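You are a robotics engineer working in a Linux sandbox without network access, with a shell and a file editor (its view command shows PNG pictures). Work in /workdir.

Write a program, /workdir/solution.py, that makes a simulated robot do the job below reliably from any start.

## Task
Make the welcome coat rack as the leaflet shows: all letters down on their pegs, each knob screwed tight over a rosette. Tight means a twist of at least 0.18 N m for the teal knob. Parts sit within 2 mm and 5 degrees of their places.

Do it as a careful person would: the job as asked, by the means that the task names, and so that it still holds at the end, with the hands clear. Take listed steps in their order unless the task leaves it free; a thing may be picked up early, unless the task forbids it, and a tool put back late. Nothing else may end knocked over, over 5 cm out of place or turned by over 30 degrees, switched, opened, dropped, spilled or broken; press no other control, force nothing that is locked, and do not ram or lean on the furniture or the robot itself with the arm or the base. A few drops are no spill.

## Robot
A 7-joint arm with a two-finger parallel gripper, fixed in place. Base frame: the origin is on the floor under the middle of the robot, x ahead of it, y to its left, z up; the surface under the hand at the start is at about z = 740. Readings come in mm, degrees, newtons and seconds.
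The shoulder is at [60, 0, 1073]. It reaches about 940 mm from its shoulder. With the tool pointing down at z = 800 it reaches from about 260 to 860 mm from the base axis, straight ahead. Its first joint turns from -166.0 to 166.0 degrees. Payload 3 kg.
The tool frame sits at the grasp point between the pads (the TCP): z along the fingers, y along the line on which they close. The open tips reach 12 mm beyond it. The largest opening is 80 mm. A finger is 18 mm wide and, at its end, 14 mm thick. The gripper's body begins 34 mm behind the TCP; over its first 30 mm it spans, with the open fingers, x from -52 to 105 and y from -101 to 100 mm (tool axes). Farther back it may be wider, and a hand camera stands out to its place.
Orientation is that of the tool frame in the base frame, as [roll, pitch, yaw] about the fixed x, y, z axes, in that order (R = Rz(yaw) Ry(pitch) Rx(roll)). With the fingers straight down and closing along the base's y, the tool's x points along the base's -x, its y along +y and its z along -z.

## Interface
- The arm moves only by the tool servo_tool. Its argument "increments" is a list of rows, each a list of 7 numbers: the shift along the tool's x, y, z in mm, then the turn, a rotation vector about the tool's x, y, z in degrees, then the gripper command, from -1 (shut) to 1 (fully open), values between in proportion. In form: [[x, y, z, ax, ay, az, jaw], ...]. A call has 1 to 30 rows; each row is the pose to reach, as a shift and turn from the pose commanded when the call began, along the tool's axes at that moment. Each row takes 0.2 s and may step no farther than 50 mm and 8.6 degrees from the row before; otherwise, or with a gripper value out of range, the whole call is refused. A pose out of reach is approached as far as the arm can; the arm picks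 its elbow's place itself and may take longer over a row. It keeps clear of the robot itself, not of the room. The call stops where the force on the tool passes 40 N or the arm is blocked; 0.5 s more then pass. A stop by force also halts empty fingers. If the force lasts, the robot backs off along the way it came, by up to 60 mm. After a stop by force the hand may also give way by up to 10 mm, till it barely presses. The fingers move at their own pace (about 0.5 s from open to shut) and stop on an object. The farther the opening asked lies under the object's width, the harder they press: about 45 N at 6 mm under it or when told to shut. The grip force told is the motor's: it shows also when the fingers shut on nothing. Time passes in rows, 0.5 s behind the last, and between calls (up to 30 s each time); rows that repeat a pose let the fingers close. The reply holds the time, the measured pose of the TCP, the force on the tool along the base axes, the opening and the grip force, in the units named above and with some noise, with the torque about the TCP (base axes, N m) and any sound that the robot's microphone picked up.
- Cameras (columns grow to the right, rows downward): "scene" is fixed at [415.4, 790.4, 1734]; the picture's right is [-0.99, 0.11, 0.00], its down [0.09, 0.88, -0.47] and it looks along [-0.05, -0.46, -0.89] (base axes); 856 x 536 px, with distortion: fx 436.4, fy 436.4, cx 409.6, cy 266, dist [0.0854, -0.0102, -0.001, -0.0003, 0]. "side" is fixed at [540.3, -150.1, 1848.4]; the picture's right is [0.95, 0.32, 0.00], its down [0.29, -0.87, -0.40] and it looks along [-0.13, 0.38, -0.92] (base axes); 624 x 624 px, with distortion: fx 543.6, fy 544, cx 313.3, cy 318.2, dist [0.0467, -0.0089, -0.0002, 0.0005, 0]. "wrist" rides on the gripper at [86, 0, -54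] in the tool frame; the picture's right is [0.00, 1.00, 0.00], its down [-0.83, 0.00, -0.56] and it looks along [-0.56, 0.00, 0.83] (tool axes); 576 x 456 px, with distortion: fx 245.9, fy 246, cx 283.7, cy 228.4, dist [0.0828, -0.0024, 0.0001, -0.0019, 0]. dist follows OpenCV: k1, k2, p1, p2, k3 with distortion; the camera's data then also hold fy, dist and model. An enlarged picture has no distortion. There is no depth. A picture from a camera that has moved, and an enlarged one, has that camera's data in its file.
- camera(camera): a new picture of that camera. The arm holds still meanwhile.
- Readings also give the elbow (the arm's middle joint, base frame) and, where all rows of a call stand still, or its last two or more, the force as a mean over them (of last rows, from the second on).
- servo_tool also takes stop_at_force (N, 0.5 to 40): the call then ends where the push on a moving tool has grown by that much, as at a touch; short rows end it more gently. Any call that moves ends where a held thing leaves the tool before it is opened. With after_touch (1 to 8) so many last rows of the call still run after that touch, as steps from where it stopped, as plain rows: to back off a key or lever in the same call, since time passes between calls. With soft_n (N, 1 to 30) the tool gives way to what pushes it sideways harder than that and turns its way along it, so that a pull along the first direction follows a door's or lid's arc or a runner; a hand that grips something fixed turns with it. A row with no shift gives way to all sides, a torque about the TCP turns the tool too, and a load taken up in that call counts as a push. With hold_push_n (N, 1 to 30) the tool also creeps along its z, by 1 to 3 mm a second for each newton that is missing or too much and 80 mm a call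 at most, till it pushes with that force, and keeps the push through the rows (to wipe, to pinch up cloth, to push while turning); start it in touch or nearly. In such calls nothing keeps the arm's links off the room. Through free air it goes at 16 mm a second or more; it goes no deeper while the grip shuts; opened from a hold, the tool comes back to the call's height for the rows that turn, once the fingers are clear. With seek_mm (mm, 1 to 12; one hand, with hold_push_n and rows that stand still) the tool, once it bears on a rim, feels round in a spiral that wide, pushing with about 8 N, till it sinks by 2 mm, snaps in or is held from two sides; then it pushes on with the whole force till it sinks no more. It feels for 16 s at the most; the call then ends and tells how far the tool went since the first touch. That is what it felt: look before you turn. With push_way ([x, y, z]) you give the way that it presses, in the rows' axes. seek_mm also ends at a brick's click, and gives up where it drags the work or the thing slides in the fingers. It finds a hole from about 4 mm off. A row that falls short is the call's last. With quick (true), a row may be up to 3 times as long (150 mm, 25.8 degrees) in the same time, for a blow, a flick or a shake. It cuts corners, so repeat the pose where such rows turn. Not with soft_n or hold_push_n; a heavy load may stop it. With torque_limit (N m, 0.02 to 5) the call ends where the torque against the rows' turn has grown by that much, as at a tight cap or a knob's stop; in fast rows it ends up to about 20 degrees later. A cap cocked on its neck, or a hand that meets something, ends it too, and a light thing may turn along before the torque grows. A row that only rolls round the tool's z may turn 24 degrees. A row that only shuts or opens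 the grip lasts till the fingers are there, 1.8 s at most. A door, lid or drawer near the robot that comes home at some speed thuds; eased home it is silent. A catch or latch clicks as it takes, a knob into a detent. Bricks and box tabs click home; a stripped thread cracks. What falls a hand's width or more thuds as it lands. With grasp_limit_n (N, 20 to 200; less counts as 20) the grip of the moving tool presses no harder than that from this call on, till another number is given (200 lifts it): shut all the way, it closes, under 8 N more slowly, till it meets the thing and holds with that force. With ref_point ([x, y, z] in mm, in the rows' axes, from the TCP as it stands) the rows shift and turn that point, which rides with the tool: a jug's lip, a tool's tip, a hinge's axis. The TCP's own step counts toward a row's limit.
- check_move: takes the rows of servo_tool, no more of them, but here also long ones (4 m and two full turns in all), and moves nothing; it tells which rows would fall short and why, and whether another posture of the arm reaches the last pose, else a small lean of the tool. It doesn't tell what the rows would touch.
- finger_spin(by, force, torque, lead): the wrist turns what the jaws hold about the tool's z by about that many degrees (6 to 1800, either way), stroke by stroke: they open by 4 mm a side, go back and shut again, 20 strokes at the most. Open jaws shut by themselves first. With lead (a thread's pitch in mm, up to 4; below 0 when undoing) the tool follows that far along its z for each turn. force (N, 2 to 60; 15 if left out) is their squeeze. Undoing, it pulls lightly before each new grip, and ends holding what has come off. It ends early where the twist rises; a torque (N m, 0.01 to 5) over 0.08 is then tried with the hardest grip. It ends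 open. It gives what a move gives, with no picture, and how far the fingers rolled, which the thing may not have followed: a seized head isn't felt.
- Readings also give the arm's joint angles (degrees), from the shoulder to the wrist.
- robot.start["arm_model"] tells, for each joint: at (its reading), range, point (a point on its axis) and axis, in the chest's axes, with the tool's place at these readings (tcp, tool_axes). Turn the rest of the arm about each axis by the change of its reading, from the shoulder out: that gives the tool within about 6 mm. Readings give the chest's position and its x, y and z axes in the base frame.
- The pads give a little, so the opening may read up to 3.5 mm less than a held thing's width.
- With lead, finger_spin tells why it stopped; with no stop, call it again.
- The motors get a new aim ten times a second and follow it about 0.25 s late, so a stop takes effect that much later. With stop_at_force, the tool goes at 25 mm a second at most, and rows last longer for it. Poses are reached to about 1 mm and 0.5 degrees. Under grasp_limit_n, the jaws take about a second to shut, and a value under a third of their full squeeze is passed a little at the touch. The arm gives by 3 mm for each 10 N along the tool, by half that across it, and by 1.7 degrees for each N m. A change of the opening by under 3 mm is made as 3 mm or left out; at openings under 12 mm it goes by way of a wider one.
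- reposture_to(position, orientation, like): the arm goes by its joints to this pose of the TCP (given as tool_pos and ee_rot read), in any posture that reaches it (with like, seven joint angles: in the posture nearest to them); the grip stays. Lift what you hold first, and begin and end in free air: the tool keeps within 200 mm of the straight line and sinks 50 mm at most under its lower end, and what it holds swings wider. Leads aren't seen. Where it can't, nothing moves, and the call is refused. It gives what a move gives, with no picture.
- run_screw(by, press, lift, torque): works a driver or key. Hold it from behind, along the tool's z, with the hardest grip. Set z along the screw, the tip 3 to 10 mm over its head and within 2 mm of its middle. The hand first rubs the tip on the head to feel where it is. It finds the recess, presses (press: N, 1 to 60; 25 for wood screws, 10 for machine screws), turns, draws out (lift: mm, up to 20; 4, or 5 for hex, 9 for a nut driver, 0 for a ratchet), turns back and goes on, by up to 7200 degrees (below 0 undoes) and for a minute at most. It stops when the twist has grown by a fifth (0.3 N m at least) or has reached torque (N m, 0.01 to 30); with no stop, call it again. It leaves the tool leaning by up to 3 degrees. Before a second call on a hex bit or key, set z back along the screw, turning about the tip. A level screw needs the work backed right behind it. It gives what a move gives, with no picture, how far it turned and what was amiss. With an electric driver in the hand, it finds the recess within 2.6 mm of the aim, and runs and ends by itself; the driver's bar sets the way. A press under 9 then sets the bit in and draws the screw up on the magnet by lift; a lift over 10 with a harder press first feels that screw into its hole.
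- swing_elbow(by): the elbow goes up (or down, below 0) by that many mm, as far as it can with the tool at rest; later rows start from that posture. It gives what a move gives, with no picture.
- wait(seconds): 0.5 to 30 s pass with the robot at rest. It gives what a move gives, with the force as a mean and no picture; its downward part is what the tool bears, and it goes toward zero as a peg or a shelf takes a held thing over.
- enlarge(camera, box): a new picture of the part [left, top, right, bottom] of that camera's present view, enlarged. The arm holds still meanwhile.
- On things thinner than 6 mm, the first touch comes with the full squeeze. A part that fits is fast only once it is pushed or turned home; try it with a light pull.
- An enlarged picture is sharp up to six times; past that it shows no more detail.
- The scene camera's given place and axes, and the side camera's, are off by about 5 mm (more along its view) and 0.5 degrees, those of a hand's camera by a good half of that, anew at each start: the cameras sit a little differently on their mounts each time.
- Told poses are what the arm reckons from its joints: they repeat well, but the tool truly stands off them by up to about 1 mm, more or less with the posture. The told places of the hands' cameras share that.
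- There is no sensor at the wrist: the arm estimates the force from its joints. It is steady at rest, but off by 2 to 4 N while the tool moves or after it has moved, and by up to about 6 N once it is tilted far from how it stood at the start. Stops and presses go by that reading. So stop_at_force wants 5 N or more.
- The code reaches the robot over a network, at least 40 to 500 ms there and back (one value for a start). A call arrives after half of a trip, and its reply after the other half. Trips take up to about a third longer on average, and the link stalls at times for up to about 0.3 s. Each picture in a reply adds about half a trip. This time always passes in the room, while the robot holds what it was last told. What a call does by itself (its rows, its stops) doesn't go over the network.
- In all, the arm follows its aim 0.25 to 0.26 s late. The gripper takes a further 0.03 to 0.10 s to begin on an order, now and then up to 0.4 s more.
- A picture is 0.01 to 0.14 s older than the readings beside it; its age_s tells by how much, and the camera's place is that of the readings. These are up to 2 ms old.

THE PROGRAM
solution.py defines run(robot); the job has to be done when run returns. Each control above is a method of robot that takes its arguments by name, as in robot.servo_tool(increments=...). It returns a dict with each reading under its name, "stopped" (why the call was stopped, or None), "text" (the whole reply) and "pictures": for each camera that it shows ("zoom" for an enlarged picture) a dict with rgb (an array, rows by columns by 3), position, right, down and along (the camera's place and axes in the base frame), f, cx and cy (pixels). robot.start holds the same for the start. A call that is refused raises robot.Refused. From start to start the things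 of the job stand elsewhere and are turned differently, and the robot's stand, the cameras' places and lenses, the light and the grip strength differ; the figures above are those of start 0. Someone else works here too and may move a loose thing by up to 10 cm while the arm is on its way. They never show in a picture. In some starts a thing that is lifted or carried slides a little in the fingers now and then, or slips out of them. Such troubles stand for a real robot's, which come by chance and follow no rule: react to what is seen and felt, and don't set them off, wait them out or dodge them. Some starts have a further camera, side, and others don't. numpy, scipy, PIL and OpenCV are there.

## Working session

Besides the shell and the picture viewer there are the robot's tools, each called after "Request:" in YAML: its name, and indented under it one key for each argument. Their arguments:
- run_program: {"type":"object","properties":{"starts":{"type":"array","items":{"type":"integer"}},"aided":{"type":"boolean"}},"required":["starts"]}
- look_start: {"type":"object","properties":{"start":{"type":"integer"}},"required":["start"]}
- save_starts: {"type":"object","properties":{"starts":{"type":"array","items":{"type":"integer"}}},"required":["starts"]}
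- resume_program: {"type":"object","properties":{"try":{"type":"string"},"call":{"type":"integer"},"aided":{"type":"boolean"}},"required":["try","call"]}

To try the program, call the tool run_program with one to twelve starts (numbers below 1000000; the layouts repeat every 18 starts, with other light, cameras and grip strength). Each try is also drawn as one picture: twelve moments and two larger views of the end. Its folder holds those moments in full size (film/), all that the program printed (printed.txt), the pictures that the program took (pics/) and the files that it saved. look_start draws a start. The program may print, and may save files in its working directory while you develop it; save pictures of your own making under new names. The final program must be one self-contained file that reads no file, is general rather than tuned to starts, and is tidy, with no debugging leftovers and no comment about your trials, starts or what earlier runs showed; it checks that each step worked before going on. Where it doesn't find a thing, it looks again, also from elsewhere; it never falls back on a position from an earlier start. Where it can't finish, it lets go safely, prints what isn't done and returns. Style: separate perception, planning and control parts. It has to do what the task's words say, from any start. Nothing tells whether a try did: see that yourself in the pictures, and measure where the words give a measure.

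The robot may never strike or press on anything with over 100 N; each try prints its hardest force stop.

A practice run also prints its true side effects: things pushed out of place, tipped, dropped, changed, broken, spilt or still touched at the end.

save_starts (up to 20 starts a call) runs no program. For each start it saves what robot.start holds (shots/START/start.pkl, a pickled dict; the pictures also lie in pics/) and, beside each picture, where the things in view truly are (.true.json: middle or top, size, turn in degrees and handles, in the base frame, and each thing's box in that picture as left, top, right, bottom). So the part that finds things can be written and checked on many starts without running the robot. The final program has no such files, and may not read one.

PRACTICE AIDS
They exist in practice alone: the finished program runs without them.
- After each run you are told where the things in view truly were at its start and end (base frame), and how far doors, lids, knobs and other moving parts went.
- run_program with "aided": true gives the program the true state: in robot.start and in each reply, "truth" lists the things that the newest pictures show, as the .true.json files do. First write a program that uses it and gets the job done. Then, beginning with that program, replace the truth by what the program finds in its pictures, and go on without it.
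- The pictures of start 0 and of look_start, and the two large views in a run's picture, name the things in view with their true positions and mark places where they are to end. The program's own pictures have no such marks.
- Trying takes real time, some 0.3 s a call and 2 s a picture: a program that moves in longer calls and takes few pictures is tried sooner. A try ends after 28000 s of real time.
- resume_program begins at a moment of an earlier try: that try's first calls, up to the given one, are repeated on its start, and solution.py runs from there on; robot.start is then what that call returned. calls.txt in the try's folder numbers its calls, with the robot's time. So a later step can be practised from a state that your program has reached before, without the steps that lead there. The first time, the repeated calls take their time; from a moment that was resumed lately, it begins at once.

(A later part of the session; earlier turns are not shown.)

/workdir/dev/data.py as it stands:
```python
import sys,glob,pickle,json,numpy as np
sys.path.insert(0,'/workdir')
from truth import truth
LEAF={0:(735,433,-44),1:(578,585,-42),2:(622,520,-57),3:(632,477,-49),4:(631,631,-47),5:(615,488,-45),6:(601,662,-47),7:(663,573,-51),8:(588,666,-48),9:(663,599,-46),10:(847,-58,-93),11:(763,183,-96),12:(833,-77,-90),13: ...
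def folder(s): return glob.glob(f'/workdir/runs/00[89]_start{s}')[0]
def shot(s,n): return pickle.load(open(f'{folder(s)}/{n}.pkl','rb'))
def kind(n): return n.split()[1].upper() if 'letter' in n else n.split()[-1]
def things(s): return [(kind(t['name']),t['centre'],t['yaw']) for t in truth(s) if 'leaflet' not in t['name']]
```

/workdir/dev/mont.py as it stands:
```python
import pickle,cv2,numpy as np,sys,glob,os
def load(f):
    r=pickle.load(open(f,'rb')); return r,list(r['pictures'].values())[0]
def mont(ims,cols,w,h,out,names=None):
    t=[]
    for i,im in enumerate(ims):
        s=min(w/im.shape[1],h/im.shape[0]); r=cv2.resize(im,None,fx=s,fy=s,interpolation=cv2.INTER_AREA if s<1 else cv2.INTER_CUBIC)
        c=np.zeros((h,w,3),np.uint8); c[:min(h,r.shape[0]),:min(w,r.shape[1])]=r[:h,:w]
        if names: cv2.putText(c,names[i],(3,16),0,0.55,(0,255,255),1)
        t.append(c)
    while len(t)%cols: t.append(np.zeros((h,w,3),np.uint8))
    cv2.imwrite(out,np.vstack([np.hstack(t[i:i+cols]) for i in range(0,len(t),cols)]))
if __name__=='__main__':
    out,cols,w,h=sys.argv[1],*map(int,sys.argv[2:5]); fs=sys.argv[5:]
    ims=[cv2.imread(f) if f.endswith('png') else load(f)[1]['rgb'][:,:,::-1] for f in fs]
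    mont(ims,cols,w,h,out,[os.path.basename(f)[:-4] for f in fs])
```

```bash
cd /workdir && cat src/d_planning.py
```

```text
# ======================================================================================
# Planning: which part, which grip, which way
# ======================================================================================

# ---- the arm's reach
#
# A stance is a pose of the hand as [x, y, z, roll, tilt x, tilt y]. Roll is the heading of the tool's x
# against the direction from the shoulder, so that a line between stances never winds up the wrist.

SHOULDER = np.array([60.0, 0.0, 1073.0])
FINGERS_DOWN = turn([180, 0, 0])
MIDDLE_ROLL = 225.0
ROLL_RANGE = 165.0
FOREARM = turn([0, 33, 0])[:, 0]
WRIST_REACH = 715.0
NEAREST_REACH = 250.0


def hand_pose(position, yaw, pitch=0.0):
    return make_pose(position, turn([0, 0, yaw]) @ FINGERS_DOWN @ turn([0, pitch, 0]))


def to_stance(pose, near_roll=MIDDLE_ROLL):
    level = pose[:3, :3] @ FINGERS_DOWN.T
    yaw = math.degrees(math.atan2(level[1, 0] - level[0, 1], level[0, 0] + level[1, 1]))
    roll = (yaw - heading(pose[:3, 3] - SHOULDER) - near_roll + 180) % 360 - 180 + near_roll
    return np.r_[pose[:3, 3], roll, turn_vector(turn([0, 0, -yaw]) @ level)[:2]]


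def to_pose(stance):
    yaw = heading(stance[:3] - SHOULDER) + stance[3]
    return make_pose(stance[:3], turn([0, 0, yaw]) @ turn([*stance[4:], 0]) @ FINGERS_DOWN)


def stance_from(start, pose):
    """The stance of a pose; close to the start's roll it keeps to the start's winding."""
    stance = to_stance(pose, start[3])
    return stance if abs(stance[3] - start[3]) < 25 else to_stance(pose)


def row_count(start, end, pace):
    """How many rows a line between stances takes, at pace mm a row and a matching rate of turn."""
    change = end - start
    swing = heading(end[:3] - SHOULDER) - heading(start[:3] - SHOULDER)
    turning = math.hypot(abs(change[3]) + abs((swing + 180) % 360 - 180), *change[4:])
    return max(math.ceil(np.linalg.norm(change[:3]) / pace), math.ceil(turning / 7.0), 1)


def glide(start, end, pace):
    return [to_pose(stance) for stance in np.linspace(start, end, row_count(start, end, pace) + 1)[1:]]


def wrist_frame(pose):
    """The tool frame turned about its z, so that its x points the way the forearm does."""
    down = pose[:3, 2]
    forearm = turn([0, 0, heading(pose[:3, 3] - 207 * down - SHOULDER)]) @ FOREARM
    out = unit(forearm - (forearm @ down) * down)
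    return make_pose(pose[:3, 3], np.column_stack([out, np.cross(down, out), down]))


def spare_reach(pose):
    """By how many mm the pose lies inside the arm's reach."""
    wrist = apply(wrist_frame(pose), [-88, 0, -207]) - SHOULDER
    return min(WRIST_REACH - np.linalg.norm(wrist), np.linalg.norm(pose[:2, 3] - SHOULDER[:2]) - NEAREST_REACH)


def spare_roll(pose):
    """By how many degrees the last joint stays inside its range."""
    roll, twist = to_stance(pose)[3], -heading(pose[:3, 0] @ wrist_frame(pose)[:3, :3])
    return ROLL_RANGE - abs(roll + (twist - roll + 180) % 360 - 180 - MIDDLE_ROLL)


# ---- grips

LOOK_HEIGHT = 42.0

# Where on a part the pads close (x, y), along which heading, and on what width; the best first.
PINCHES = {
    "W": [(-21.75, 0, 90, 56), (21.75, 0, 90, 56), (0, 22, 0, 71.6)],
    "E": [(-4, 0, 90, 56), (-11, 0, 90, 56), (9, 0, 90, 56), (-3.5, 0, 0, 34.2),
          (-0.55, -20, 0, 40.1), (-0.55, 20, 0, 40.1)],
    "L": [(-11, 0, 90, 56), (-0.3, -21, 0, 37), (-12.2, 14, 0, 13.2)],
    "C": [(0, 0, across, 55.5) for across in (90, 80, 100, 70, 110, 60, 120, 50, 130)],
    "O": [(0, 0, across, 55.2) for across in sorted(range(0, 180, 10), key=lambda a: abs(a - 90))],
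    "M": [(-22, 0, 90, 56), (22, 0, 90, 56), (0, 0, 0, 60.1), (0, -18, 0, 60.1), (0, 18, 0, 60.1)],
    "rosette": [(0, 0, across, 47.1) for across in range(15, 180, 30)],
    "knob": [(0, 0, across, 36.1) for across in range(0, 180, 10)],
}
PITCHES = (0, 12, -12, 22, -22, 30, 36, 42, 47)


@dataclass(eq=False)
class Grip:
    """The tool's pose in a part's frame, and the width between the pads there."""
    pose: np.ndarray
    width: float
    cost: float = 0.0
    hooks: bool = False

    @property
    def opening(self):
        return min(self.width + 12, 80.0)

    def fits(self, gap):
        """Whether shut fingers that read this gap hold the part as meant."""
        return -4.5 < gap - self.width < 2.5


def make_grips(kind, pitches):
    grips = []
    for (rank, (x, y, across, width)), side, pitch in itertools.product(
            enumerate(PINCHES[kind]), (-90, 90), pitches):
        lean = math.radians(abs(pitch))
        height = 22.5 if kind == "knob" else 2.3 + (FINGERTIP - 5) * math.cos(lean) + 9 * math.sin(lean)
        pose = hand_pose([x, y, height], across + side, pitch) @ make_pose([0, 0, -5])
        grips.append(Grip(pose, width, abs(pitch) / 8 + (0 if kind in ROUND_KINDS else 0.4 * rank)))
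    return grips


def make_hooks(kind, pull):
    """The grips that put one open finger's tip just behind a wall of a letter, in line with its middle."""
    slab, pull = SHAPES[kind].pieces[0], pull[:2]

    def room(spots):
        return np.linalg.norm(spots[:, None] - slab.points, axis=2).min(axis=1) * ~slab.covers(spots)

    middle = slab.points.mean(axis=0)
    offsets = box_corners(np.arange(-50, 12), range(-6, 7, 2), (0,))[:, :2]
    spots = middle + offsets @ np.array([pull, [-pull[1], pull[0]]])
    usable = (room(spots) > 11.5) & (room(spots + 4 * pull) < 10.5)
    merit = offsets[:, 0] - np.abs(offsets[:, 1])
    grips = []
    for spot, yaw, pitch, side in itertools.product(
            [spots[usable][merit[usable].argmax()]] if usable.any() else [], range(-60, 61, 10), (35, 45), (-1, 1)):
        pose = hand_pose([*spot, LETTER_THICKNESS - 7], heading(-pull) + yaw, pitch)
        grips.append(Grip(pose @ make_pose([9, side * 47, -FINGERTIP]), 80.0, 14.0, hooks=True))
    return grips


UPRIGHT_GRIPS = {kind: make_grips(kind, (0,)) for kind in PINCHES}
ALL_GRIPS = {kind: make_grips(kind, PITCHES) for kind in PINCHES}


@functools.lru_cache(maxsize=None)
def hand_cluster(opening):
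    return Cluster(hand_solids(opening) + HAND_FITTINGS)


def clearance(obstacles, hand, pose):
    return min(obstacles.clearance(hand, pose), obstacles.clearance(WRIST, wrist_frame(pose)))


def awkwardness(obstacles, pose, opening, spare=0.0):
    """The cost of taking hold or letting go at a tool pose: infinite if the hand can't, with spare
    mm of room left over."""
    reach = spare_reach(pose) - 4 * spare
    if reach < 0 or (roll := spare_roll(pose) - 2 * spare) < 0:
        return math.inf
    room = min(clearance(obstacles, hand_cluster(opening), shifted(pose, rise * UP))
               for rise in (0, LOOK_HEIGHT)) - spare
    if room < 0:
        return math.inf
    return max(0, 8 - room) / 3 + max(0, 20 - reach) / 6 + max(0, 40 - roll) / 20


# ---- the work place

@dataclass
class Bench:
    """All that is known of the work place."""
    plank: np.ndarray = None
    steps: list = field(default_factory=leaflet_steps)
    table: Table = None
    leaflet: np.ndarray = None
    loose: list = field(default_factory=list)

    @property
    def seats(self):
        return [seat for step in self.steps for seat in step]

    @property
    def hub(self):
        """A point before the plank, where the hand has room to turn."""
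        return apply(self.plank, [0, -80, 0])

    def seat_pose(self, seat):
        return self.plank @ make_pose(seat.place)

    def seated_solids(self, plank=None, but=None):
        plank = self.plank if plank is None else plank
        return [SHAPES[seat.kind].solid.at(plank @ make_pose(seat.place))
                for seat in self.seats if seat.filled and seat is not but]

    def loose_solids(self, but=None):
        return [part.solid for part in self.loose if part is not but]

    def obstacles(self, but=None):
        """What the hand has to keep off, with the walls at the table's right and far edges."""
        right, far = self.table.half
        walls = [box_corners((right + 14, right + 400), (-far - 100, far), (0, 1000)),
                 box_corners((-right, right), (far + 5, far + 400), (0, 1000))]
        pins = [pin.at(self.plank) for pin in PIN_SOLIDS]
        return Cluster([PLANK.solid.at(self.plank).grown(1), LEAFLET.at(self.leaflet).grown(4), *pins,
                        *self.seated_solids(), *(solid.grown(1.5) for solid in self.loose_solids(but)),
                        *(Solid.around(wall).at(self.table.frame) for wall in walls)])


# ---- choosing a transfer

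@dataclass
class Transfer:
    """A part is taken with a grip and brought to a goal: its seat, or a better spot on the table."""
    part: Part
    grip: Grip
    goal: np.ndarray
    cost: float
    seat: Seat = None

    @property
    def pick_pose(self):
        return self.part.pose @ self.grip.pose


def cheapest(transfers):
    return min((transfer for transfer in transfers if transfer and transfer.cost < math.inf),
               key=lambda transfer: transfer.cost, default=None)


class Planner:
    """Chooses the transfers that lead to filling one seat."""

    def __init__(self, bench, seat):
        self.bench, self.seat = bench, seat
        self.endings = {}
        self.tried_poses = []

    def plan(self, roll, parts):
        """The next transfer for a hand at this roll: one of the parts to the seat, else to a better
        spot, else a neighbour out of its way. None if there is none."""
        self.endings = self.find_endings()
        return (cheapest(self.direct(part, part.pose, roll) for part in parts)
                or cheapest(option for part in parts for option in (self.regrip(part), self.rake(part)))
                or cheapest(self.clearing(part, other) for part in parts for other in self.bench.loose
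                            if 0 < level_distance(part.pose, other.pose) < 160))

    def find_endings(self):
        """For each upright grip, the (cost, goal, roll) of the ways in which it can seat the part."""
        kind, obstacles = self.seat.kind, self.bench.obstacles()
        endings = collections.defaultdict(list)
        for grip, yaw in itertools.product(UPRIGHT_GRIPS[kind], TWIN_YAWS.get(kind, (0,))):
            goal = self.bench.seat_pose(self.seat) @ level_pose(0, 0, 0, yaw)
            cost = awkwardness(obstacles, shifted(goal @ grip.pose, UP), grip.opening)
            roll = to_stance(goal @ grip.pose)[3]
            if cost < math.inf:
                endings[grip].append((cost + (abs(roll - 180) / 60 if kind in ROUND_KINDS else 0), goal, roll))
        return endings

    def grip_cost(self, obstacles, pose, grip, spare=0.0):
        """The cost of using a grip at a tool pose; it rises with each earlier try close to that pose."""
        cost = awkwardness(obstacles, pose, grip.opening, spare) + grip.cost
        if cost < math.inf:
            changes = [np.abs(step_between(pose, tried)) for tried in self.tried_poses]
            cost += 2 * sum(change[:3].max() < 15 and change[3:].max() < 12 for change in changes)
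        return cost

    def direct(self, part, pose, roll=MIDDLE_ROLL, spare=0.0):
        """The cheapest transfer straight to the seat, if the part lies at this pose."""
        obstacles, options = self.bench.obstacles(but=part), []
        for grip, ways in self.endings.items():
            pick_roll = to_stance(pose @ grip.pose)[3]
            cost = self.grip_cost(obstacles, pose @ grip.pose, grip, spare) + abs(pick_roll - roll) / 120
            options += [Transfer(part, grip, goal, cost + more + abs(end_roll - pick_roll) / 200, self.seat)
                        for more, goal, end_roll in ways]
        return cheapest(options)

    def regrip(self, part):
        return self.relocation(part, lambda goal: self.direct(part, goal, spare=5))

    def clearing(self, part, other):
        return self.relocation(other, lambda goal: level_distance(goal, part.pose) > 170)

    def relocation(self, part, suits):
        """The cheapest transfer, with any grip, to a free spot on the table that suits."""
        obstacles = self.bench.obstacles(but=part)
        starts = [(self.grip_cost(obstacles, part.pose @ grip.pose, grip), grip) for grip in ALL_GRIPS[part.kind]]
        starts = sorted((start for start in starts if start[0] < math.inf), key=lambda start: start[0])
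        return self.put_down(part, starts[:8], suits) if starts else None

    def put_down(self, part, starts, suits):
        """The cheapest transfer to a free spot that suits, with one of the sorted (cost, grip)."""
        obstacles, best = self.bench.obstacles(but=part), None
        for effort, goal in self.free_spots(part, obstacles):
            if best and effort + starts[0][0] > best.cost:
                break
            option = cheapest([best] + [
                Transfer(part, grip, goal, effort + cost + awkwardness(obstacles, goal @ grip.pose, grip.opening, 2))
                for cost, grip in starts])
            if option is not best and suits(goal):
                best = option
        return best

    def free_spots(self, part, obstacles):
        """The (effort, pose) of clear places on the table for the part, the easiest first."""
        body = Cluster([SHAPES[part.kind].solid])
        toward = unit((self.bench.hub - part.pose[:3, 3]) * [1, 1, 0])
        turns = (0,) if part.kind in ROUND_KINDS else (0, 30, -30, 60, -60, 90, -90)
        ways = itertools.product((0, 35, 60, 90, 125, 170, 220, 280, 350), (0, 25, -25, 50, -50, 85, -85), turns)
        for effort, distance, bearing, yaw in sorted(
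                (d / 50 + abs(b) / 100 + abs(y) / 45, d, b, y) for d, b, y in ways if d or not b):
            place = part.pose[:3, 3] + distance * turn([0, 0, bearing]) @ toward
            goal = level_pose(*place[:2], self.bench.table.frame[2, 3], heading(part.pose[:3, 0]) + yaw)
            if self.bench.table.margin(goal[:3, 3]) > 55 and obstacles.clearance(body, goal) > 15:
                yield effort, goal

    def rake(self, part):
        """The cheapest way to draw a letter nearer with one fingertip hooked behind it."""
        if part.kind in ROUND_KINDS:
            return None
        obstacles, body = self.bench.obstacles(but=part), Cluster([SHAPES[part.kind].solid])
        outward, options = heading(part.pose[:3, 3] - SHOULDER), []
        for bearing in (0, 25, -25, 50, -50):
            pull = -turn([0, 0, outward + bearing])[:, 0]
            stroke = 0
            while stroke < 50 and obstacles.clearance(body, shifted(part.pose, (stroke + 10) * pull)) > 0:
                stroke += 10
            goal = shifted(part.pose, stroke * pull)
            if stroke < 20 or self.bench.table.margin(goal[:3, 3]) < 45:
                continue
            for grip in make_hooks(part.kind, pull @ part.pose[:3, :3]):
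                cost = self.grip_cost(obstacles, part.pose @ grip.pose, grip) + abs(bearing) / 25 - stroke / 15
                if cost < math.inf:
                    options.append(Transfer(part, grip, goal, cost + awkwardness(obstacles, goal @ grip.pose, 80.0)))
        return cheapest(options)


# ---- choosing a route

def retreats(bench, place):
    """The place itself, and those to which the hand might draw in from it to turn or to cross over."""
    ways = [unit(bench.hub[:2] - place), -bench.leaflet[:2, 1], unit(SHOULDER[:2] - place)]
    return [place] + [place + length * way for way in ways for length in (50, 130, 250)]


def plan_route(bench, start, goal, opening, load=None):
    """The stances by which the hand gets to a pose: up, across at the lowest clear height, and down.
    Near the leaflet or a wall it draws in to turn. load is a part in the tool frame."""
    end = stance_from(start, goal)
    hand = Cluster(hand_solids(opening) + HAND_FITTINGS + ([load.solid] if load else []))
    obstacles = bench.obstacles()

    @functools.lru_cache(maxsize=None)
    def risk(a, b):
        total = 0.0
        for pose in glide(np.array(a), np.array(b), 15) if a != b else []:
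            room = clearance(obstacles, hand, pose)
            total += max(0, 10 - room) / 2 + 50 * max(0, -room, -spare_reach(pose))
            if total > 500:
                break
        return total

    options = []
    for rise, leave, arrive in itertools.product(
            (0, 15, 35, 60, 110), retreats(bench, start[:2]), retreats(bench, end[:2])):
        height = max(start[2], end[2]) + rise
        stops = [start, np.r_[start[:2], height, start[3:]], np.r_[leave, height, start[3:]],
                 np.r_[arrive, height, end[3:]], np.r_[end[:2], height, end[3:]], end]
        options.append((sum(row_count(a, b, 40) for a, b in zip(stops, stops[1:])) + rise / 4, stops))
    best_cost, best = math.inf, None
    for cost, stops in sorted(options, key=lambda option: option[0]):
        for leg in (0, 4, 1, 3, 2):
            if cost < best_cost:
                cost += risk(tuple(stops[leg]), tuple(stops[leg + 1]))
        if cost < best_cost:
            best_cost, best = cost, stops
    return [b for a, b in zip(best, best[1:]) if np.abs(b - a).max() > 0.01]
```

```bash
cd /workdir && cat src/e_control.py
```

```text
# ======================================================================================
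# Control: the arm, the fingers and the hand camera
# ======================================================================================

class Setback(Exception):
    """A step did not work."""


class Arm:
    """The robot, moved by poses in the base frame. load is the part it holds, in the tool frame."""

    def __init__(self, robot):
        self.robot = robot
        self.opening = 80.0
        self.load = None
        self.note(robot.start)
        self.mount = invert(self.pose) @ told_pose(robot.start["pictures"]["wrist"])

    def note(self, reply):
        """Keeps a reply's readings and returns why its call stopped, if it did."""
        self.pose = make_pose(reply["tool_pos"], Rotation.from_euler("xyz", reply["ee_rot"], True).as_matrix())
        joints = reply["joint angles"]
        self.stance = to_stance(self.pose, 180 - joints[6] - joints[4] * math.cos(math.radians(joints[5])))
        self.gap = reply["finger_gap"]
        return reply["stopped"]

    def order(self, control, **arguments):
        try:
            return self.note(control(**arguments))
        except self.robot.Refused as refusal:
            raise Setback(f"the robot refused a move: {refusal}") from refusal

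    def follow(self, poses, **options):
        for first in range(0, len(poses), 30):
            rows = [[*step_between(self.pose, pose).tolist(), self.opening / 40 - 1]
                    for pose in poses[first:first + 30]]
            stopped = self.order(self.robot.servo_tool, increments=rows, **options)
            if stopped:
                return stopped
        return None

    def move_through(self, stances, pace=40.0):
        """Goes through free air from stance to stance, coming to rest at each."""
        for stance in stances:
            goal = to_pose(stance)
            stopped = self.follow(glide(self.stance, stance, pace) + [goal])
            miss = np.abs(step_between(self.pose, goal))
            if stopped or miss[:3].max() > 4 or miss[3:].max() > 3:
                raise Setback(stopped or "the arm fell short of a pose")

    def move(self, pose, pace=40.0):
        self.move_through([stance_from(self.stance, pose)], pace)

    def rise(self, height):
        self.move(shifted(self.pose, height * UP), 12.0)

    def settle(self, pose):
        """Reaches a pose closely; a small step away and back overcomes the joints' friction."""
        self.move(pose, 8.0)
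        for _ in range(3):
            if level_distance(self.pose, pose) < 0.3:
                break
            self.follow([shifted(pose, 2 * UP), pose, pose])

    def feel_toward(self, pose, pace, force):
        """Goes toward a pose till it gets there or feels that force."""
        self.follow(glide(self.stance, stance_from(self.stance, pose), pace) + [pose], stop_at_force=force)

    def height_over(self, pose):
        return self.pose[2, 3] - pose[2, 3]

    def set_opening(self, opening):
        self.opening = opening
        self.follow([self.pose] * 3)

    def spin(self, angle, twist):
        """Turns a knob clockwise, stroke by stroke; tells whether it resisted with that twist."""
        stopped = self.order(self.robot.finger_spin, by=angle, lead=THREAD_PITCH, torque=twist)
        self.opening, self.load = self.gap, None
        if stopped and "twist" not in stopped:
            raise Setback(stopped)
        return bool(stopped)

    def look(self, camera="wrist"):
        picture = self.robot.camera(camera=camera)["pictures"][camera]
        screens = [solid.grown(1.5).at(self.pose) for solid in hand_solids(self.gap)]
        return View(picture, self.pose @ self.mount if camera == "wrist" else None, screens)
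```

```bash
cd /workdir && cat src/f_job.py; cat dev/shim.py; cat build.sh
```

```text
# ======================================================================================
# The job
# ======================================================================================

SURVEY_HEIGHT = 1045.0
LEAST_SUPPORT = 0.55

# Places in the plank's frame from which the hand camera looks at the table: a round, and a second one.
TABLE_VIEWPOINTS = [[(-300, -120), (-300, 70), (-20, 50), (240, 50), (240, -120)],
                    [(300, -40), (120, -150), (-160, -150), (-380, -30), (-200, 150)]]
# The same for the plank, as x, y, z, yaw and pitch of the hand.
PLANK_VIEWPOINTS = [(0, -20, 178, -90, 10), (0, -45, 88, -90, 28), (-110, -20, 98, 0, 0), (110, -20, 98, 180, 0)]


class Scout:
    """Looks at the work place and keeps the bench up to date."""

    def __init__(self, arm):
        self.arm = arm
        self.bench = Bench()

    def look_down(self, point):
        """A view from high over a point, or from as near to it as the arm gets."""
        outward = heading(point - SHOULDER)
        pose = hand_pose([*point[:2], SURVEY_HEIGHT], outward + 180)
        while spare_reach(pose) < 25:
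            far = level_distance(pose, make_pose(SHOULDER)) > 2 * NEAREST_REACH
            pose = shifted(pose, turn([0, 0, outward]) @ [-10 if far else 10, 0, 0])
        self.arm.move(pose)
        view = self.arm.look()
        if self.arm.load:
            view.screens.append(self.arm.load.solid.at(self.arm.pose).grown(3))
        return view

    def locate_plank(self):
        """Finds the plank, and returns the view that shows it."""
        start = self.arm.pose[:3, 3]
        for bearing in (0, 30, -30):
            if bearing or self.bench.plank is None:
                aside = SHOULDER + 380 * turn([0, 0, heading(start - SHOULDER) + bearing])[:, 0]
                rough = find_plank([self.look_down(aside), self.arm.look("scene")], start, 1700, SHOULDER)
            else:
                rough = self.bench.plank
            if rough is None:
                continue
            view = self.look_down(apply(rough, [-20, -130, 0]))
            rough = find_plank([view], rough[:3, 3], 900, SHOULDER)
            if rough is not None and self.refit_plank(view, rough, 5.0):
                return view
        raise Setback("the plank can't be found")

    def refit_plank(self, view, guess, doubt, screens=()):
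        """Fits the plank about doubt mm from the guess; tells whether it is there."""
        spread = np.array([doubt, doubt, 1.5, 0.2, 0.2, doubt / 5])
        fit = fit_shape(view, PLANK, guess, spread, screens=[*screens, *self.bench.seated_solids(guess)])
        if fit.support > LEAST_SUPPORT:
            self.bench.plank = fit.pose
        return fit.support > LEAST_SUPPORT

    def plank_views(self):
        for x, y, z, yaw, pitch in PLANK_VIEWPOINTS:
            self.arm.move(self.bench.plank @ hand_pose([x, y, z], yaw, pitch))
            yield self.arm.look()

    def calibrate(self):
        """Finds how the camera sits on the hand, from how the plank looks from several sides."""
        self.locate_plank()
        views = list(self.plank_views())
        fits = [fit_shape(view, PLANK, self.bench.plank, np.array([3, 3, 2, 0.3, 0.3, 0.6])) for view in views]
        if min(fit.support for fit in fits) < LEAST_SUPPORT:
            raise Setback("the plank is not where it was")
        correction, self.bench.plank = mount_correction(views, fits)
        self.arm.mount = nudged(self.arm.mount, correction)

    def survey(self):
        """Finds the plank, the table, the leaflet and the parts that are still to be fitted."""
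        bench, views = self.bench, [self.locate_plank()]
        wanted = [seat.kind for seat in bench.seats if not seat.filled]
        if self.arm.load:
            wanted.remove(self.arm.load.kind)
        for viewpoints in TABLE_VIEWPOINTS:
            views += [self.look_down(apply(bench.plank, [x, y, 0])) for x, y in viewpoints]
            bench.table = bench.table or find_table(views, bench.plank)
            bench.leaflet = find_leaflet(views, bench.plank)
            if bench.leaflet is not None:
                screens = [LEAFLET.at(bench.leaflet).grown(8), PLANK.solid.at(bench.plank), *bench.seated_solids()]
                bench.loose = find_parts(views, bench.table, screens, wanted)
                if len(bench.loose) == len(wanted):
                    return
        if bench.leaflet is None:
            raise Setback("the leaflet can't be found")

    def sight(self, part):
        """Finds a loose part exactly, from close by."""
        bench = self.bench
        screens = [LEAFLET.at(bench.leaflet), PLANK.solid.at(bench.plank), *bench.loose_solids(but=part)]
        fit = fit_lying(self.arm.look(), part.kind, part.pose, 3.0, screens)
        if fit.support < LEAST_SUPPORT:
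            raise Setback(f"the {part.kind} is not where it was")
        part.pose = nearest_twin(part.kind, fit.pose, part.pose)

    def sight_load(self, view):
        """Finds how the load sits in the fingers."""
        load, tool = self.arm.load, self.arm.pose
        for slip in (1, 3):
            fit = fit_shape(view, SHAPES[load.kind], tool @ load.pose, slip * np.array([2, 0.5, 2, 0.5, 4, 0.5]), tool)
            if fit.support > LEAST_SUPPORT:
                load.pose = invert(tool) @ fit.pose
                return
        raise Setback(f"the {load.kind} has slipped in the fingers")

    def align(self):
        """Finds both the load and the plank under it in one picture."""
        view = self.arm.look()
        self.sight_load(view)
        if not self.refit_plank(view, self.bench.plank, 2.0, [self.arm.load.solid.at(self.arm.pose).grown(2)]):
            raise Setback("the plank is not where it was")

    def is_seated(self, seat, goal, view):
        """Whether the view shows the seat's part at its goal, a pose in the plank's frame."""
        plank = self.bench.plank
        screens = [solid for solid in self.bench.seated_solids(but=seat) if solid.corners[:, 2].max() > 775]
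        fit = fit_shape(view, SHAPES[seat.kind], plank @ goal, np.array([1, 1, 1.5, 0.5, 0.5, 0.5]), screens=screens)
        miss = step_between(plank @ goal, fit.pose)
        return fit.support > LEAST_SUPPORT and np.linalg.norm(miss[:3]) < 2 and np.abs(miss[3:]).max() < 5


TOUCH = 10.0
PUSH = 25.0
TIGHT_TWISTS = (0.26, 0.26, 0.26, 0.26, 0.26, 0.21)


class Job:
    """Fills the seats one after the other."""

    def __init__(self, robot):
        self.arm = Arm(robot)
        self.scout = Scout(self.arm)
        self.bench = self.scout.bench
        self.grip = None

    def assemble(self):
        self.prepare()
        for seat in self.bench.seats:
            self.fill(seat)

    def prepare(self):
        for tries_left in (2, 1, 0):
            try:
                self.arm.rise(SURVEY_HEIGHT - self.arm.pose[2, 3])
                self.scout.calibrate()
                self.scout.survey()
                return
            except Setback:
                if not tries_left:
                    raise

    def fill(self, seat):
        planner, setback = Planner(self.bench, seat), None
        for _ in range(14):
            try:
                if setback:
                    self.recover(planner)
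                    setback = None
                transfer = self.approach(planner)
                planner.tried_poses.append(transfer.pick_pose)
                self.carry_out(transfer)
            except Setback as trouble:
                setback = trouble
            if seat.filled:
                return
        raise setback or Setback(f"the {seat.kind} stays out of reach")

    def recover(self, planner):
        """Backs off, looks at everything anew, and lays down what is still in the hand."""
        self.climb()
        self.scout.survey()
        if self.arm.load:
            part = Part(self.arm.load.kind, self.arm.pose @ self.arm.load.pose)
            transfer = planner.put_down(part, [(0.0, self.grip)], lambda goal: True)
            if transfer is None:
                raise Setback("there is no free spot on the table")
            self.lay_down(transfer)

    def climb(self):
        """Goes up to where the hand is clear of everything."""
        arm = self.arm
        if arm.load and not self.grip.fits(arm.gap):
            arm.load = None
        if not arm.load and arm.opening == 0:
            arm.set_opening(self.grip.opening)
        if arm.pose[2, 3] < SURVEY_HEIGHT - 5:
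            arm.rise(min(LOOK_HEIGHT, SURVEY_HEIGHT - arm.pose[2, 3]))
            over_hub = hand_pose([*self.bench.hub[:2], 900], heading(self.bench.hub - SHOULDER) + 180)
            self.travel(over_hub, arm.opening)
            arm.move(shifted(over_hub, (SURVEY_HEIGHT - 900) * UP))

    def travel(self, pose, opening):
        arm = self.arm
        arm.opening = opening
        arm.move_through(plan_route(self.bench, arm.stance, pose, self.grip.width if arm.load else opening, arm.load))

    def approach(self, planner):
        """Brings the open hand over the next part to move, and returns the transfer for it."""
        for _ in range(4):
            parts = [part for part in self.bench.loose if part.kind == planner.seat.kind]
            transfer = planner.plan(self.arm.stance[3], parts)
            if transfer is None:
                raise Setback(f"no {planner.seat.kind} is within reach")
            planned = transfer.pick_pose
            self.travel(shifted(planned, LOOK_HEIGHT * UP), transfer.grip.opening)
            self.scout.sight(transfer.part)
            cost = awkwardness(self.bench.obstacles(but=transfer.part), transfer.pick_pose, transfer.grip.opening, -0.7)
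            if cost < math.inf and np.abs(step_between(planned, transfer.pick_pose)).max() < 10:
                return transfer
        raise Setback(f"the {planner.seat.kind} can't be made out")

    def carry_out(self, transfer):
        self.grip = transfer.grip
        self.reach_down(transfer.pick_pose)
        if transfer.grip.hooks:
            self.draw_nearer(transfer)
            return
        self.take(transfer.part)
        if transfer.seat:
            self.seat_load(transfer.seat, invert(self.bench.plank) @ transfer.goal)
        else:
            self.lay_down(transfer)

    def reach_down(self, pose):
        self.arm.move(shifted(pose, 30 * UP), 12.0)
        self.arm.feel_toward(pose, 4.0, TOUCH)
        if self.arm.height_over(pose) > 2:
            raise Setback("the fingers met something on their way down")

    def draw_nearer(self, transfer):
        arm, start = self.arm, self.arm.pose
        arm.feel_toward(transfer.goal @ transfer.grip.pose, 4.0, TOUCH)
        stroke = arm.pose[:3, 3] - start[:3, 3]
        transfer.part.pose = shifted(transfer.part.pose, stroke * [1, 1, 0])
        arm.move(shifted(arm.pose, -3 * unit(stroke)), 4.0)
        arm.rise(LOOK_HEIGHT)

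    def take(self, part):
        arm = self.arm
        arm.set_opening(0)
        self.check_grip(part.kind)
        self.bench.loose.remove(part)
        arm.load = Part(part.kind, invert(arm.pose) @ part.pose)
        arm.rise(LOOK_HEIGHT)
        self.check_grip(part.kind)

    def check_grip(self, kind):
        if not self.grip.fits(self.arm.gap):
            raise Setback(f"the fingers have no proper hold of the {kind}")

    def let_go(self):
        self.arm.set_opening(self.grip.opening)
        self.arm.load = None

    def lay_down(self, transfer):
        arm, kind = self.arm, self.arm.load.kind
        self.travel(shifted(transfer.goal @ self.grip.pose, LOOK_HEIGHT * UP), 0)
        self.check_grip(kind)
        self.scout.sight_load(arm.look())
        target = transfer.goal @ invert(arm.load.pose)
        arm.move(shifted(target, LOOK_HEIGHT * UP), 12.0)
        arm.feel_toward(shifted(target, 4 * UP), 4.0, TOUCH)
        if arm.height_over(target) < 6:
            arm.feel_toward(shifted(target, -2 * UP), 1.2, TOUCH)
        if arm.height_over(target) > 4:
            raise Setback(f"the {kind} met something on its way down")
        self.bench.loose.append(Part(kind, transfer.goal))
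        self.let_go()
        arm.rise(LOOK_HEIGHT)

    def seat_load(self, seat, goal):
        """Puts the load on its pins; goal is its pose there, in the plank's frame."""
        arm = self.arm
        self.thread_on(seat, goal)
        if seat.kind == "knob":
            self.screw_tight(seat)
        self.let_go()
        arm.rise(LOOK_HEIGHT)
        view = arm.look()
        self.scout.refit_plank(view, self.bench.plank, 2.0, [SHAPES[seat.kind].solid.at(self.bench.plank @ goal)])
        seat.filled = self.scout.is_seated(seat, goal, view)
        if not seat.filled:
            raise Setback(f"the {seat.kind} is not down in its place")

    def thread_on(self, seat, goal):
        """Lowers the load over its pins as far as it goes without turning."""
        arm, bench = self.arm, self.bench
        tips = (STUD if seat.kind in ROUND_KINDS else PEG)[-1][1] - seat.place[2]
        rest = THREAD_LENGTH if seat.kind == "knob" else 0.0
        hover = tips + (20 if seat.kind in ROUND_KINDS else 8)
        for _ in range(4):
            self.travel(shifted(bench.plank @ goal @ invert(arm.load.pose), hover * UP), 0)
            self.check_grip(seat.kind)
            self.scout.align()
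            target = bench.plank @ goal @ invert(arm.load.pose)
            if awkwardness(bench.obstacles(), shifted(target, (rest + 1) * UP), self.grip.opening, -2) == math.inf:
                raise Setback(f"the {seat.kind} has slipped in the fingers")
            arm.settle(shifted(target, (tips + 2.5) * UP))
            arm.feel_toward(shifted(target, (rest - 6) * UP), 1.2, TOUCH)
            if rest + 1.2 < arm.height_over(target) < tips - 3:
                arm.feel_toward(shifted(target, (rest - 10) * UP), 1.2, PUSH)
            self.check_grip(seat.kind)
            if arm.height_over(target) < rest + 1.5:
                return
            arm.rise(hover - arm.height_over(target))
        raise Setback(f"the {seat.kind} does not go on")

    def screw_tight(self, seat):
        arm = self.arm
        for twist in TIGHT_TWISTS:
            if arm.spin(720, twist) and arm.spin(90, twist):
                return
            axis = self.bench.seat_pose(seat)[:2, 3]
            arm.settle(hand_pose([*axis, arm.pose[2, 3]], heading(arm.pose[:3, 0])))
        raise Setback("the knob does not get tight")

    def withdraw(self):
        """Lets go of what the hand still holds, at a safe place, and takes the hand clear."""
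        if self.bench.leaflet is not None:
            self.climb()


def run(robot):
    job = Job(robot)
    try:
        job.assemble()
    except Setback as setback:
        print(f"Stopped: {setback}.")
    job.withdraw()
    missing = [seat.kind for seat in job.bench.seats if not seat.filled]
    print("Not fitted: " + ", ".join(missing) if missing else "The coat rack is finished.")


# ---- development shim
import pickle as _pk, time as _tm
_log = open('log.txt', 'w', buffering=1)
def log(*a): print(*a, file=_log)
np.set_printoptions(precision=2, suppress=True, linewidth=200)
class _Spy:
    def __init__(s, robot): s._r = robot; s.start = robot.start; s.Refused = robot.Refused; s.n = 0; s.last = robot.start; s.truth = robot.start.get('truth')
    def __getattr__(s, name):
        def call(**kw):
            s.n += 1
            r = getattr(s._r, name)(**kw)
            if name in ('camera', 'enlarge'):
                d = dict(r); d['reading'] = {k: v for k, v in s.last.items() if k != 'pictures'}; d['load'] = _state.get('arm') and _state['arm'].load and (_state['arm'].load.kind, _state['arm'].load.pose); d['mount'] = _state.get('arm') and _state['arm'].mount
                _pk.dump(d, open(f'v{s.n:04d}.pkl', 'wb')); log(f'#{s.n} picture {kw}'); s.truth = r.get('truth')
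            elif name == 'check_move': log(f'#{s.n} check', r['text'])
            else:
                s.last = r; o = {k: v for k, v in kw.items() if k != 'increments'}
                extra = [x for x in r['text'].split('\n') if not any(x.startswith(k) for k in ('time', 'tool_pos', 'ee_rot', 'ft_force', 'moment', 'finger_gap', 'grip_force', 'chest', 'joints allow', 'elbow', 'joint angles', 'mean force')) and 'so far' not in x]
                log(f'#{s.n} t{r["time"]} {name[:5]} n{len(kw.get("increments", []))}', o or '', r['tool_pos'], r['ee_rot'], 'F', r['ft_force'], 'gap', r['finger_gap'], 'j', [round(x) for x in r['joint angles']], *extra)
            return r
        return call
_state = {}
_init = Arm.__init__
def _init2(self, robot): _init(self, robot); _state['arm'] = self
Arm.__init__ = _init2
_fit = fit_shape
def fit_shape(view, shape, guess, spread, pivot=None, screens=(), search=True):
    f = _fit(view, shape, guess, spread, pivot, screens, search)
    if not _state.get('quiet'):
        name = [k for k, v in SHAPES.items() if v is shape] or ['plank']
        p = guess if pivot is None else pivot
        log('   fit', name[0], f'{f.support:.2f}/{f.edge_count}', step_between(p, f.pose @ invert(guess) @ p), 'at', f.pose[:3, 3])
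    return f
_find = find_parts
def find_parts(*a, **k):
    _state['quiet'] = True; r = _find(*a, **k); _state['quiet'] = False
    log('   parts', [(p.kind, *np.round(p.pose[:2, 3]).astype(int).tolist()) for p in r]); return r
def _traced(cls, name, show=lambda *a: ''):
    inner = getattr(cls, name)
    def outer(self, *a, **k):
        log(f'>> {name}', show(*a))
        try: return inner(self, *a, **k)
        except Setback as e:
            if not getattr(e, 'seen', 0):
                e.seen = 1; log('!! SETBACK', e); print(f'#{_state["arm"].robot.n} {name}: {str(e)[:70]}')
            raise
    setattr(cls, name, outer)
def _tr(t):
    a, b = to_stance(t.pick_pose), to_stance(t.goal @ t.grip.pose)
    return f'{t.part.kind} {"seat" if t.seat else "HOOK" if t.grip.hooks else "RELOC"} cost {t.cost:.1f} from {a.round(0)} to {b.round(0)} width {t.grip.width}'
if 'Job' in globals():
    _traced(Job, 'fill', lambda s: f'{s.kind} {s.place}'); _traced(Job, 'carry_out', _tr)
    for _n in ('approach', 'recover', 'prepare', 'thread_on', 'screw_tight', 'lay_down', 'withdraw'): _traced(Job, _n)
_run = run
def run(robot):
    _run(_Spy(robot))
#!/bin/bash
# build.sh [final | dev | exp FILE]
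cd /workdir
case "$1" in
 final) cat src/*.py > solution.py;;
 exp) cat src/[a-e]_*.py $2 dev/shim.py > solution.py;;
 *) cat src/*.py dev/shim.py > solution.py;;
esac
python3 -m py_compile solution.py && wc -l solution.py
```

```bash
cd /workdir && ls runs/ && cat dev/lg.sh && dev/lg.sh runs/012_start5 60 110 260
```

```text
002_start6
003_start11
004_start17
005_start11
006_start11
007_start11
008_start0
008_start1
008_start10
008_start15
008_start17
008_start5
009_start11
009_start12
009_start13
009_start14
009_start16
009_start2
009_start3
009_start4
009_start6
009_start7
009_start8
009_start9
010_start11
011_start0
011_start14
012_start10
012_start11
012_start12
012_start13
012_start2
012_start3
012_start4
012_start5
012_start6
012_start7
012_start8
012_start9
#!/bin/bash
# lg.sh RUN FROM TO : log lines between two call numbers
awk -v a=$2 -v b=$3 '/^#[0-9]+/{n=substr($1,2)+0} n>=a && n<=b' /workdir/runs/$1/log.txt | grep -v ' picture ' | sed -e 's/the force on the tool changed by as much as was asked.*/TOUCH/' -e "s/{'stop_at_force': \([0-9]*\).0}/f\1/" -e 's/ servo / /' -e 's/; the commanded pose is now the measured one//' -e 's/, / /g' | cut -c1-${4:-210}awk: fatal: cannot open file `/workdir/runs/runs/012_start5/log.txt' for reading: No such file or directory
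```

```bash
cd /workdir && cat dev/swivel.py; cat dev/lib.py; ls dev; ls runs/012_start5 | head -50
```

```text
import sys,re,numpy as np
for f in sys.argv[1:]:
    J=np.array([eval(m) for m in re.findall(r' j (\[.*?\])',open(f+'/log.txt').read())])
    print(f,'min',J.min(0),'max',J.max(0))
import glob,os,sys
sys.path.insert(0,'/workdir/dev')
_src=''.join(open(f).read() for f in sorted(glob.glob('/workdir/src/*.py')))
open('/tmp/_all.py','w').write(_src)
exec(compile(_src,'/tmp/_all.py','exec'))
from data import *
from mont import mont
import time
np.set_printoptions(precision=2,suppress=True,linewidth=200)
def tool_of(rd): return make_pose(rd["tool_pos"], Rotation.from_euler("xyz", rd["ee_rot"], degrees=True).as_matrix())
def mkview(r,rd=None,corr=None):
    rd=rd or r['reading']; T=tool_of(rd); p=list(r['pictures'].values())[0]
    v=View(p,None,[b.grown(1.5).at(T) for b in hand_solids(rd['finger_gap'])]); v.rgb=p['rgb']; v.tool=T
    if corr is not None: v.pose=nudged(v.pose,corr) if corr.shape==(6,) else T@corr
    return v
def overlay(v,shape,pose,screens=(),scale=2,im=None,crop=False):
    im=cv2.resize(v.rgb[:,:,::-1],None,fx=scale,fy=scale,interpolation=cv2.INTER_CUBIC) if im is None else im
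    px,n,sc,m=expected_edges(v,shape,pose,pose,screens)
    off=nearest_edges(v,px,n,1.5+2.5*sc)
    for p,o,s in zip(px,off,sc):
        c=(0,255,0) if abs(o)<s else (0,0,255) if np.isfinite(o) else (255,0,255)
        q=((p+.5)*scale-.5); cv2.circle(im,(int(q[0]*16),int(q[1]*16)),20,c,-1,cv2.LINE_AA,4)
    if crop:
        lo=np.maximum((px.min(0)-12)*scale,0).astype(int); hi=((px.max(0)+12)*scale).astype(int); im=im[lo[1]:hi[1],lo[0]:hi[0]]
    return im
SH=np.array([60,0,1073.])
def true_plank(s):
    k,c,y=[t for t in things(s) if t[0]=='plank'][0]; return level_pose(c[0],c[1],762,y)
def load(run,n):
    d=pickle.load(open(f'/workdir/runs/{run}/v{n:04d}.pkl','rb')); cam=list(d['pictures'])[0]
    v=mkview(d,corr=d['mount'] if cam=='wrist' else None); v.load=d.get('load'); v.gap=d['reading']['finger_gap']; v.truth=d.get('truth') or []; return v
def tposes(v,name):
    out=[]
    for t in v.truth:
        if name in t['name']:
            c=t['centre']; dz={'plank':1,'knob':-18,'rosette':-5}.get(t['name'].split()[-1],-8); out.append(level_pose(c[0],c[1],c[2]+dz,t['yaw']))
    return out
def sheet(ims,cols,w,h,path='/tmp/m.png'): mont(ims,cols,w,h,path)
ba_plank.pkl
ba_plank.py
base.py
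calib.pkl
data.py
dig.py
exp
furn.pkl
geo.py
lg.sh
lib.py
mont.py
mount.pkl
shim.py
slides.py
swivel.py
t_hand.py
t_hook.py
t_ins.py
t_knob.py
t_knob2.py
t_map.py
t_off.py
t_off2.py
t_off3.py
t_parts.py
t_plan.py
t_plank.py
t_plank2.py
t_ring.py
t_ring2.py
t_ring3.py
t_rk.py
t_route.py
t_survey.py
calls.txt
film
film.png
log.txt
pics
printed.txt
solution.py
v0003.pkl
v0004.pkl
v0006.pkl
v0008.pkl
v0010.pkl
v0012.pkl
v0014.pkl
v0016.pkl
v0018.pkl
v0020.pkl
v0022.pkl
v0024.pkl
v0026.pkl
v0029.pkl
v0037.pkl
v0043.pkl
v0046.pkl
v0054.pkl
v0062.pkl
v0065.pkl
v0073.pkl
v0079.pkl
v0088.pkl
v0097.pkl
v0106.pkl
v0108.pkl
v0110.pkl
v0112.pkl
v0114.pkl
v0116.pkl
v0118.pkl
v0120.pkl
v0122.pkl
v0124.pkl
v0126.pkl
v0128.pkl
v0130.pkl
v0132.pkl
v0134.pkl
v0136.pkl
v0138.pkl
v0140.pkl
v0142.pkl
```

```bash
cd /workdir && dev/lg.sh 012_start5 66 104 230; cat dev/t_ins.py
```

```text
#66 t131.8 n3  [233.1 359.5 784.7] [179.7 0.2 -31.0] F [0.6 -0.4 1.0] gap 68.4 j [26 19 30 152 -40 15 -56]
#67 t134.4 n9 f10 [233.0 359.6 754.9] [179.7 0.3 -31.4] F [1.2 0.4 0.9] gap 68.4 j [33 25 21 149 -48 12 -49]
#68 t136.4 n3  [232.6 359.4 755.1] [179.9 0.2 -31.5] F [1.1 1.2 0.7] gap 55.6 j [33 25 21 149 -48 11 -48]
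#69 t138.2 n5  [232.6 359.2 797.1] [179.9 0.2 -31.5] F [-0.3 0.7 -1.5] gap 55.6 j [23 17 34 153 -36 16 -58]
>> thread_on 
#70 t139.7 n2  [232.8 359.1 814.9] [179.9 0.2 -31.5] F [-0.6 1.3 -0.5] gap 55.6 j [18 13 40 154 -29 18 -64]
#71 t146.3 n29  [412.4 448.5 815.4] [-179.7 0.1 135.5] F [0.6 1.6 -0.5] gap 55.6 j [53 28 -1 122 0 30 96]
#72 t147.4 n2  [412.2 448.2 799.6] [-179.5 0.2 135.6] F [-0.5 0.4 0.9] gap 55.6 j [52 30 -1 122 0 29 96]
   fit L 0.93/125 [-1.55  0.06  0.55 -0.09  0.38  0.28] at [420.53 439.33 784.01]
   fit plank 0.98/128 [ 0.75  0.51 -0.04  0.05 -0.18 -0.06] at [435.14 376.92 761.92]
#74 t149.1 n2  [411.8 449.3 794.8] [-179.1 0.5 135.6] F [-0.3 0.5 1.5] gap 55.6 j [53 31 -1 121 0 29 96]
#75 t151.4 n21 f10 [412.1 449.6 791.3] [-179.4 0.5 135.6] F [-2.9 -0.5 4.3] gap 55.6 j [53 31 -1 121 0 28 96] stopped in row 8: TOUCH
#76 t152.6 n2  [411.3 448.9 799.9] [-179.4 0.5 135.6] F [-0.3 2.6 -0.2] gap 55.6 j [53 30 -1 122 0 29 96]
#77 t153.8 n2  [411.3 449.0 800.0] [-179.4 0.5 135.6] F [-0.3 2.6 -0.2] gap 55.6 j [53 30 -1 122 0 29 96]
#78 t154.9 n2  [412.5 449.0 801.1] [-179.5 0.5 135.6] F [-0.6 2.1 -0.9] gap 55.6 j [53 30 -1 122 0 29 96]
   fit L 0.93/125 [-0.05  0.05  0.03  0.07  0.02  0.13] at [420.91 440.04 785.55]
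   fit plank 0.96/136 [-0.02  0.08  0.2   0.03  0.04  0.  ] at [435.18 376.99 762.13]
#80 t156.6 n2  [411.6 449.0 794.8] [-179.2 0.7 136.0] F [1.3 2.5 -1.1] gap 55.6 j [53 31 -1 121 0 29 96]
#81 t158.0 n3  [411.7 449.7 794.8] [-179.6 1.1 135.5] F [0.3 0.6 -0.9] gap 55.6 j [54 31 -2 121 0 28 97]
#82 t159.3 n3  [412.3 449.3 795.0] [-179.6 0.4 136.0] F [-0.3 1.6 0.8] gap 55.6 j [53 30 -1 122 0 28 96]
#83 t160.7 n3  [411.4 448.9 795.5] [-179.2 0.7 136.0] F [-0.6 1.8 -0.1] gap 55.6 j [53 30 -1 121 0 29 96]
#84 t163.2 n22 f10 [412.1 449.2 791.3] [-179.4 0.7 136.0] F [-0.4 1.6 1.2] gap 55.6 j [53 31 -1 121 0 28 96] stopped in row 9: TOUCH
#85 t164.3 n2  [412.1 449.0 800.2] [-179.4 0.7 136.0] F [0.8 1.7 -0.9] gap 55.6 j [53 30 -1 122 0 29 96]
#86 t165.5 n2  [412.1 449.1 800.1] [-179.4 0.7 136.0] F [0.8 1.6 -0.9] gap 55.6 j [53 30 -1 122 0 29 96]
#87 t166.7 n2  [412.1 448.9 801.2] [-179.4 0.7 135.5] F [1.3 1.2 -1.3] gap 55.6 j [53 30 -1 122 0 29 97]
   fit L 0.92/125 [-0.03  0.02  0.02  0.04  0.    0.08] at [420.54 439.84 785.68]
   fit plank 0.98/140 [-0.   -0.26 -0.23 -0.07  0.04 -0.02] at [435.   376.81 761.89]
#89 t168.3 n2  [411.1 449.5 794.7] [-179.4 0.7 136.0] F [2.3 1.4 0.8] gap 55.6 j [53 31 -1 121 0 29 96]
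#90 t169.7 n3  [412.3 449.6 795.0] [-179.8 0.4 136.0] F [1.9 1.7 -0.3] gap 55.6 j [53 30 -1 122 0 28 96]
#91 t171.1 n3  [411.5 448.1 794.7] [-179.4 0.7 136.0] F [1.6 2.2 0.2] gap 55.6 j [53 30 -1 122 0 28 96]
#92 t172.4 n3  [411.7 449.6 794.9] [-179.4 0.7 135.5] F [0.8 1.0 0.5] gap 55.6 j [53 31 -1 121 0 29 97]
#93 t174.9 n21 f10 [411.8 449.3 791.2] [-179.7 0.7 135.5] F [1.0 1.9 0.5] gap 55.6 j [53 31 -1 122 0 28 97] stopped in row 8: TOUCH
#94 t176.1 n2  [411.9 449.1 800.3] [-179.3 0.4 136.0] F [1.5 1.0 -1.1] gap 55.6 j [53 30 -1 122 0 29 96]
#95 t177.3 n2  [412.0 449.0 800.1] [-179.3 0.4 136.0] F [1.5 1.0 -1.1] gap 55.6 j [53 30 -1 122 0 29 96]
#96 t178.4 n2  [412.0 449.0 800.2] [-179.7 0.7 135.5] F [2.0 0.5 -1.2] gap 55.6 j [53 30 -1 122 0 29 97]
   fit L 0.93/125 [-0.    0.04 -0.    0.04  0.    0.05] at [420.51 440.01 784.67]
   fit plank 0.99/134 [ 0.05  0.1   0.07  0.02 -0.02  0.01] at [435.11 376.85 761.96]
#98 t180.0 n2  [411.6 449.1 795.1] [-179.7 0.7 136.0] F [0.1 1.3 0.5] gap 55.6 j [53 30 -1 122 0 28 96]
#99 t182.5 n21 f10 [411.7 450.3 792.1] [-179.7 0.7 136.0] F [1.0 1.0 0.6] gap 55.6 j [53 31 -1 121 0 28 96] stopped in row 8: TOUCH
#100 t183.7 n2  [411.4 449.5 800.7] [-179.7 0.7 136.0] F [1.5 0.1 -1.3] gap 55.6 j [53 30 -1 122 0 29 96]
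!! SETBACK the L does not go on
>> recover 
#101 t185.4 n5  [411.4 449.5 842.5] [-179.1 0.7 136.0] F [0.3 1.1 0.0] gap 55.6 j [53 24 -1 122 0 34 96]
#102 t186.8 n3  [411.4 449.9 899.8] [-179.3 0.6 136.1] F [0.2 1.2 -0.4] gap 55.6 j [53 18 -1 122 0 41 96]
#103 t190.8 n16  [379.3 319.3 900.2] [-179.8 0.0 -135.1] F [0.7 2.3 0.1] gap 55.6 j [40 1 5 146 0 32 0]
#104 t192.6 n5  [379.0 319.7 1045.1] [179.9 -0.1 -134.8] F [0.8 1.4 -0.7] gap 55.6 j [39 -15 6 139 2 56 -2]
from lib import *
import re
def cases(run):
    L=open(f'/workdir/runs/{run}/log.txt').read().split('\n'); seats=[s for st in leaflet_steps() for s in st]; k=-1; ph=''; pic=None
    for i,l in enumerate(L):
        if l.startswith('>> fill'): k+=1
        m=re.match(r'>> (\w+)',l)
        if m: ph=m[1]
        m=re.match(r'#(\d+) picture',l)
        if m and ph=='thread_on' and not L[i+1].startswith('   fit plank'): pic=int(m[1])
        if ph=='thread_on' and 'stop_at_force' in l and pic:
            a=re.findall(r'\[.*?\]',l); yield k,pic,tool_of(dict(tool_pos=eval(a[0]),ee_rot=eval(a[1]))); pic=None
def evaluate(v,seats,k,variant):
    kind,lp=v.load; gap=v.gap
    if variant: v.screens=[b.grown(1.5).at(v.tool) for b in hand_solids(gap+variant)]
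    for slip in (1,3):
        f=fit_shape(v,SHAPES[kind],v.tool@lp,slip*np.array([2,.5,2,.5,4,.5]),v.tool)
        if f.support>.55: break
    g=tposes(v,'plank')[0]
    if g[:3,1]@(g[:3,3]-SHOULDER)<0: g=g@level_pose(0,0,0,180)
    scr=[SHAPES[kind].solid.at(f.pose).grown(2)]
    if variant: p=fit_shape(v,Rack(seats[:k]),g,np.array([2,2,1.5,.2,.2,.4]),screens=scr)
    else: p=fit_shape(v,PLANK,g,np.array([2,2,1.5,.2,.2,.4]),screens=scr+[SHAPES[s.kind].solid.at(g@make_pose(s.place)) for s in seats[:k]])
    return f,p
if __name__=='__main__':
  seats=[s for st in leaflet_steps() for s in st]; out=collections.defaultdict(list)
  for run in sys.argv[2:]:
    for k,pic,end in cases(run):
        v=load(run,pic); f,p=evaluate(v,seats,k,float(sys.argv[1]))
        at=end@invert(v.tool)@f.pose; d=(at[:3,3]-apply(p.pose,seats[k].place))@v.tool[:3,:3]*[1,1,-1]
        d[2]-=THREAD_LENGTH*(seats[k].kind=='knob'); tilt=turn_vector(v.tool[:3,:3].T@f.pose[:3,:3]@p.pose[:3,:3].T@v.tool[:3,:3])
        if abs(d[2])<3: out[seats[k].kind].append([*d,*tilt[:2],f.support,p.support])
        else: print(run,pic,seats[k].kind,d)
  for kind,r in out.items(): r=np.array(r); print(kind.ljust(8),len(r),'mean',r.mean(0),'sd',r.std(0)[:5],'min sup',r.min(0)[5:])
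```

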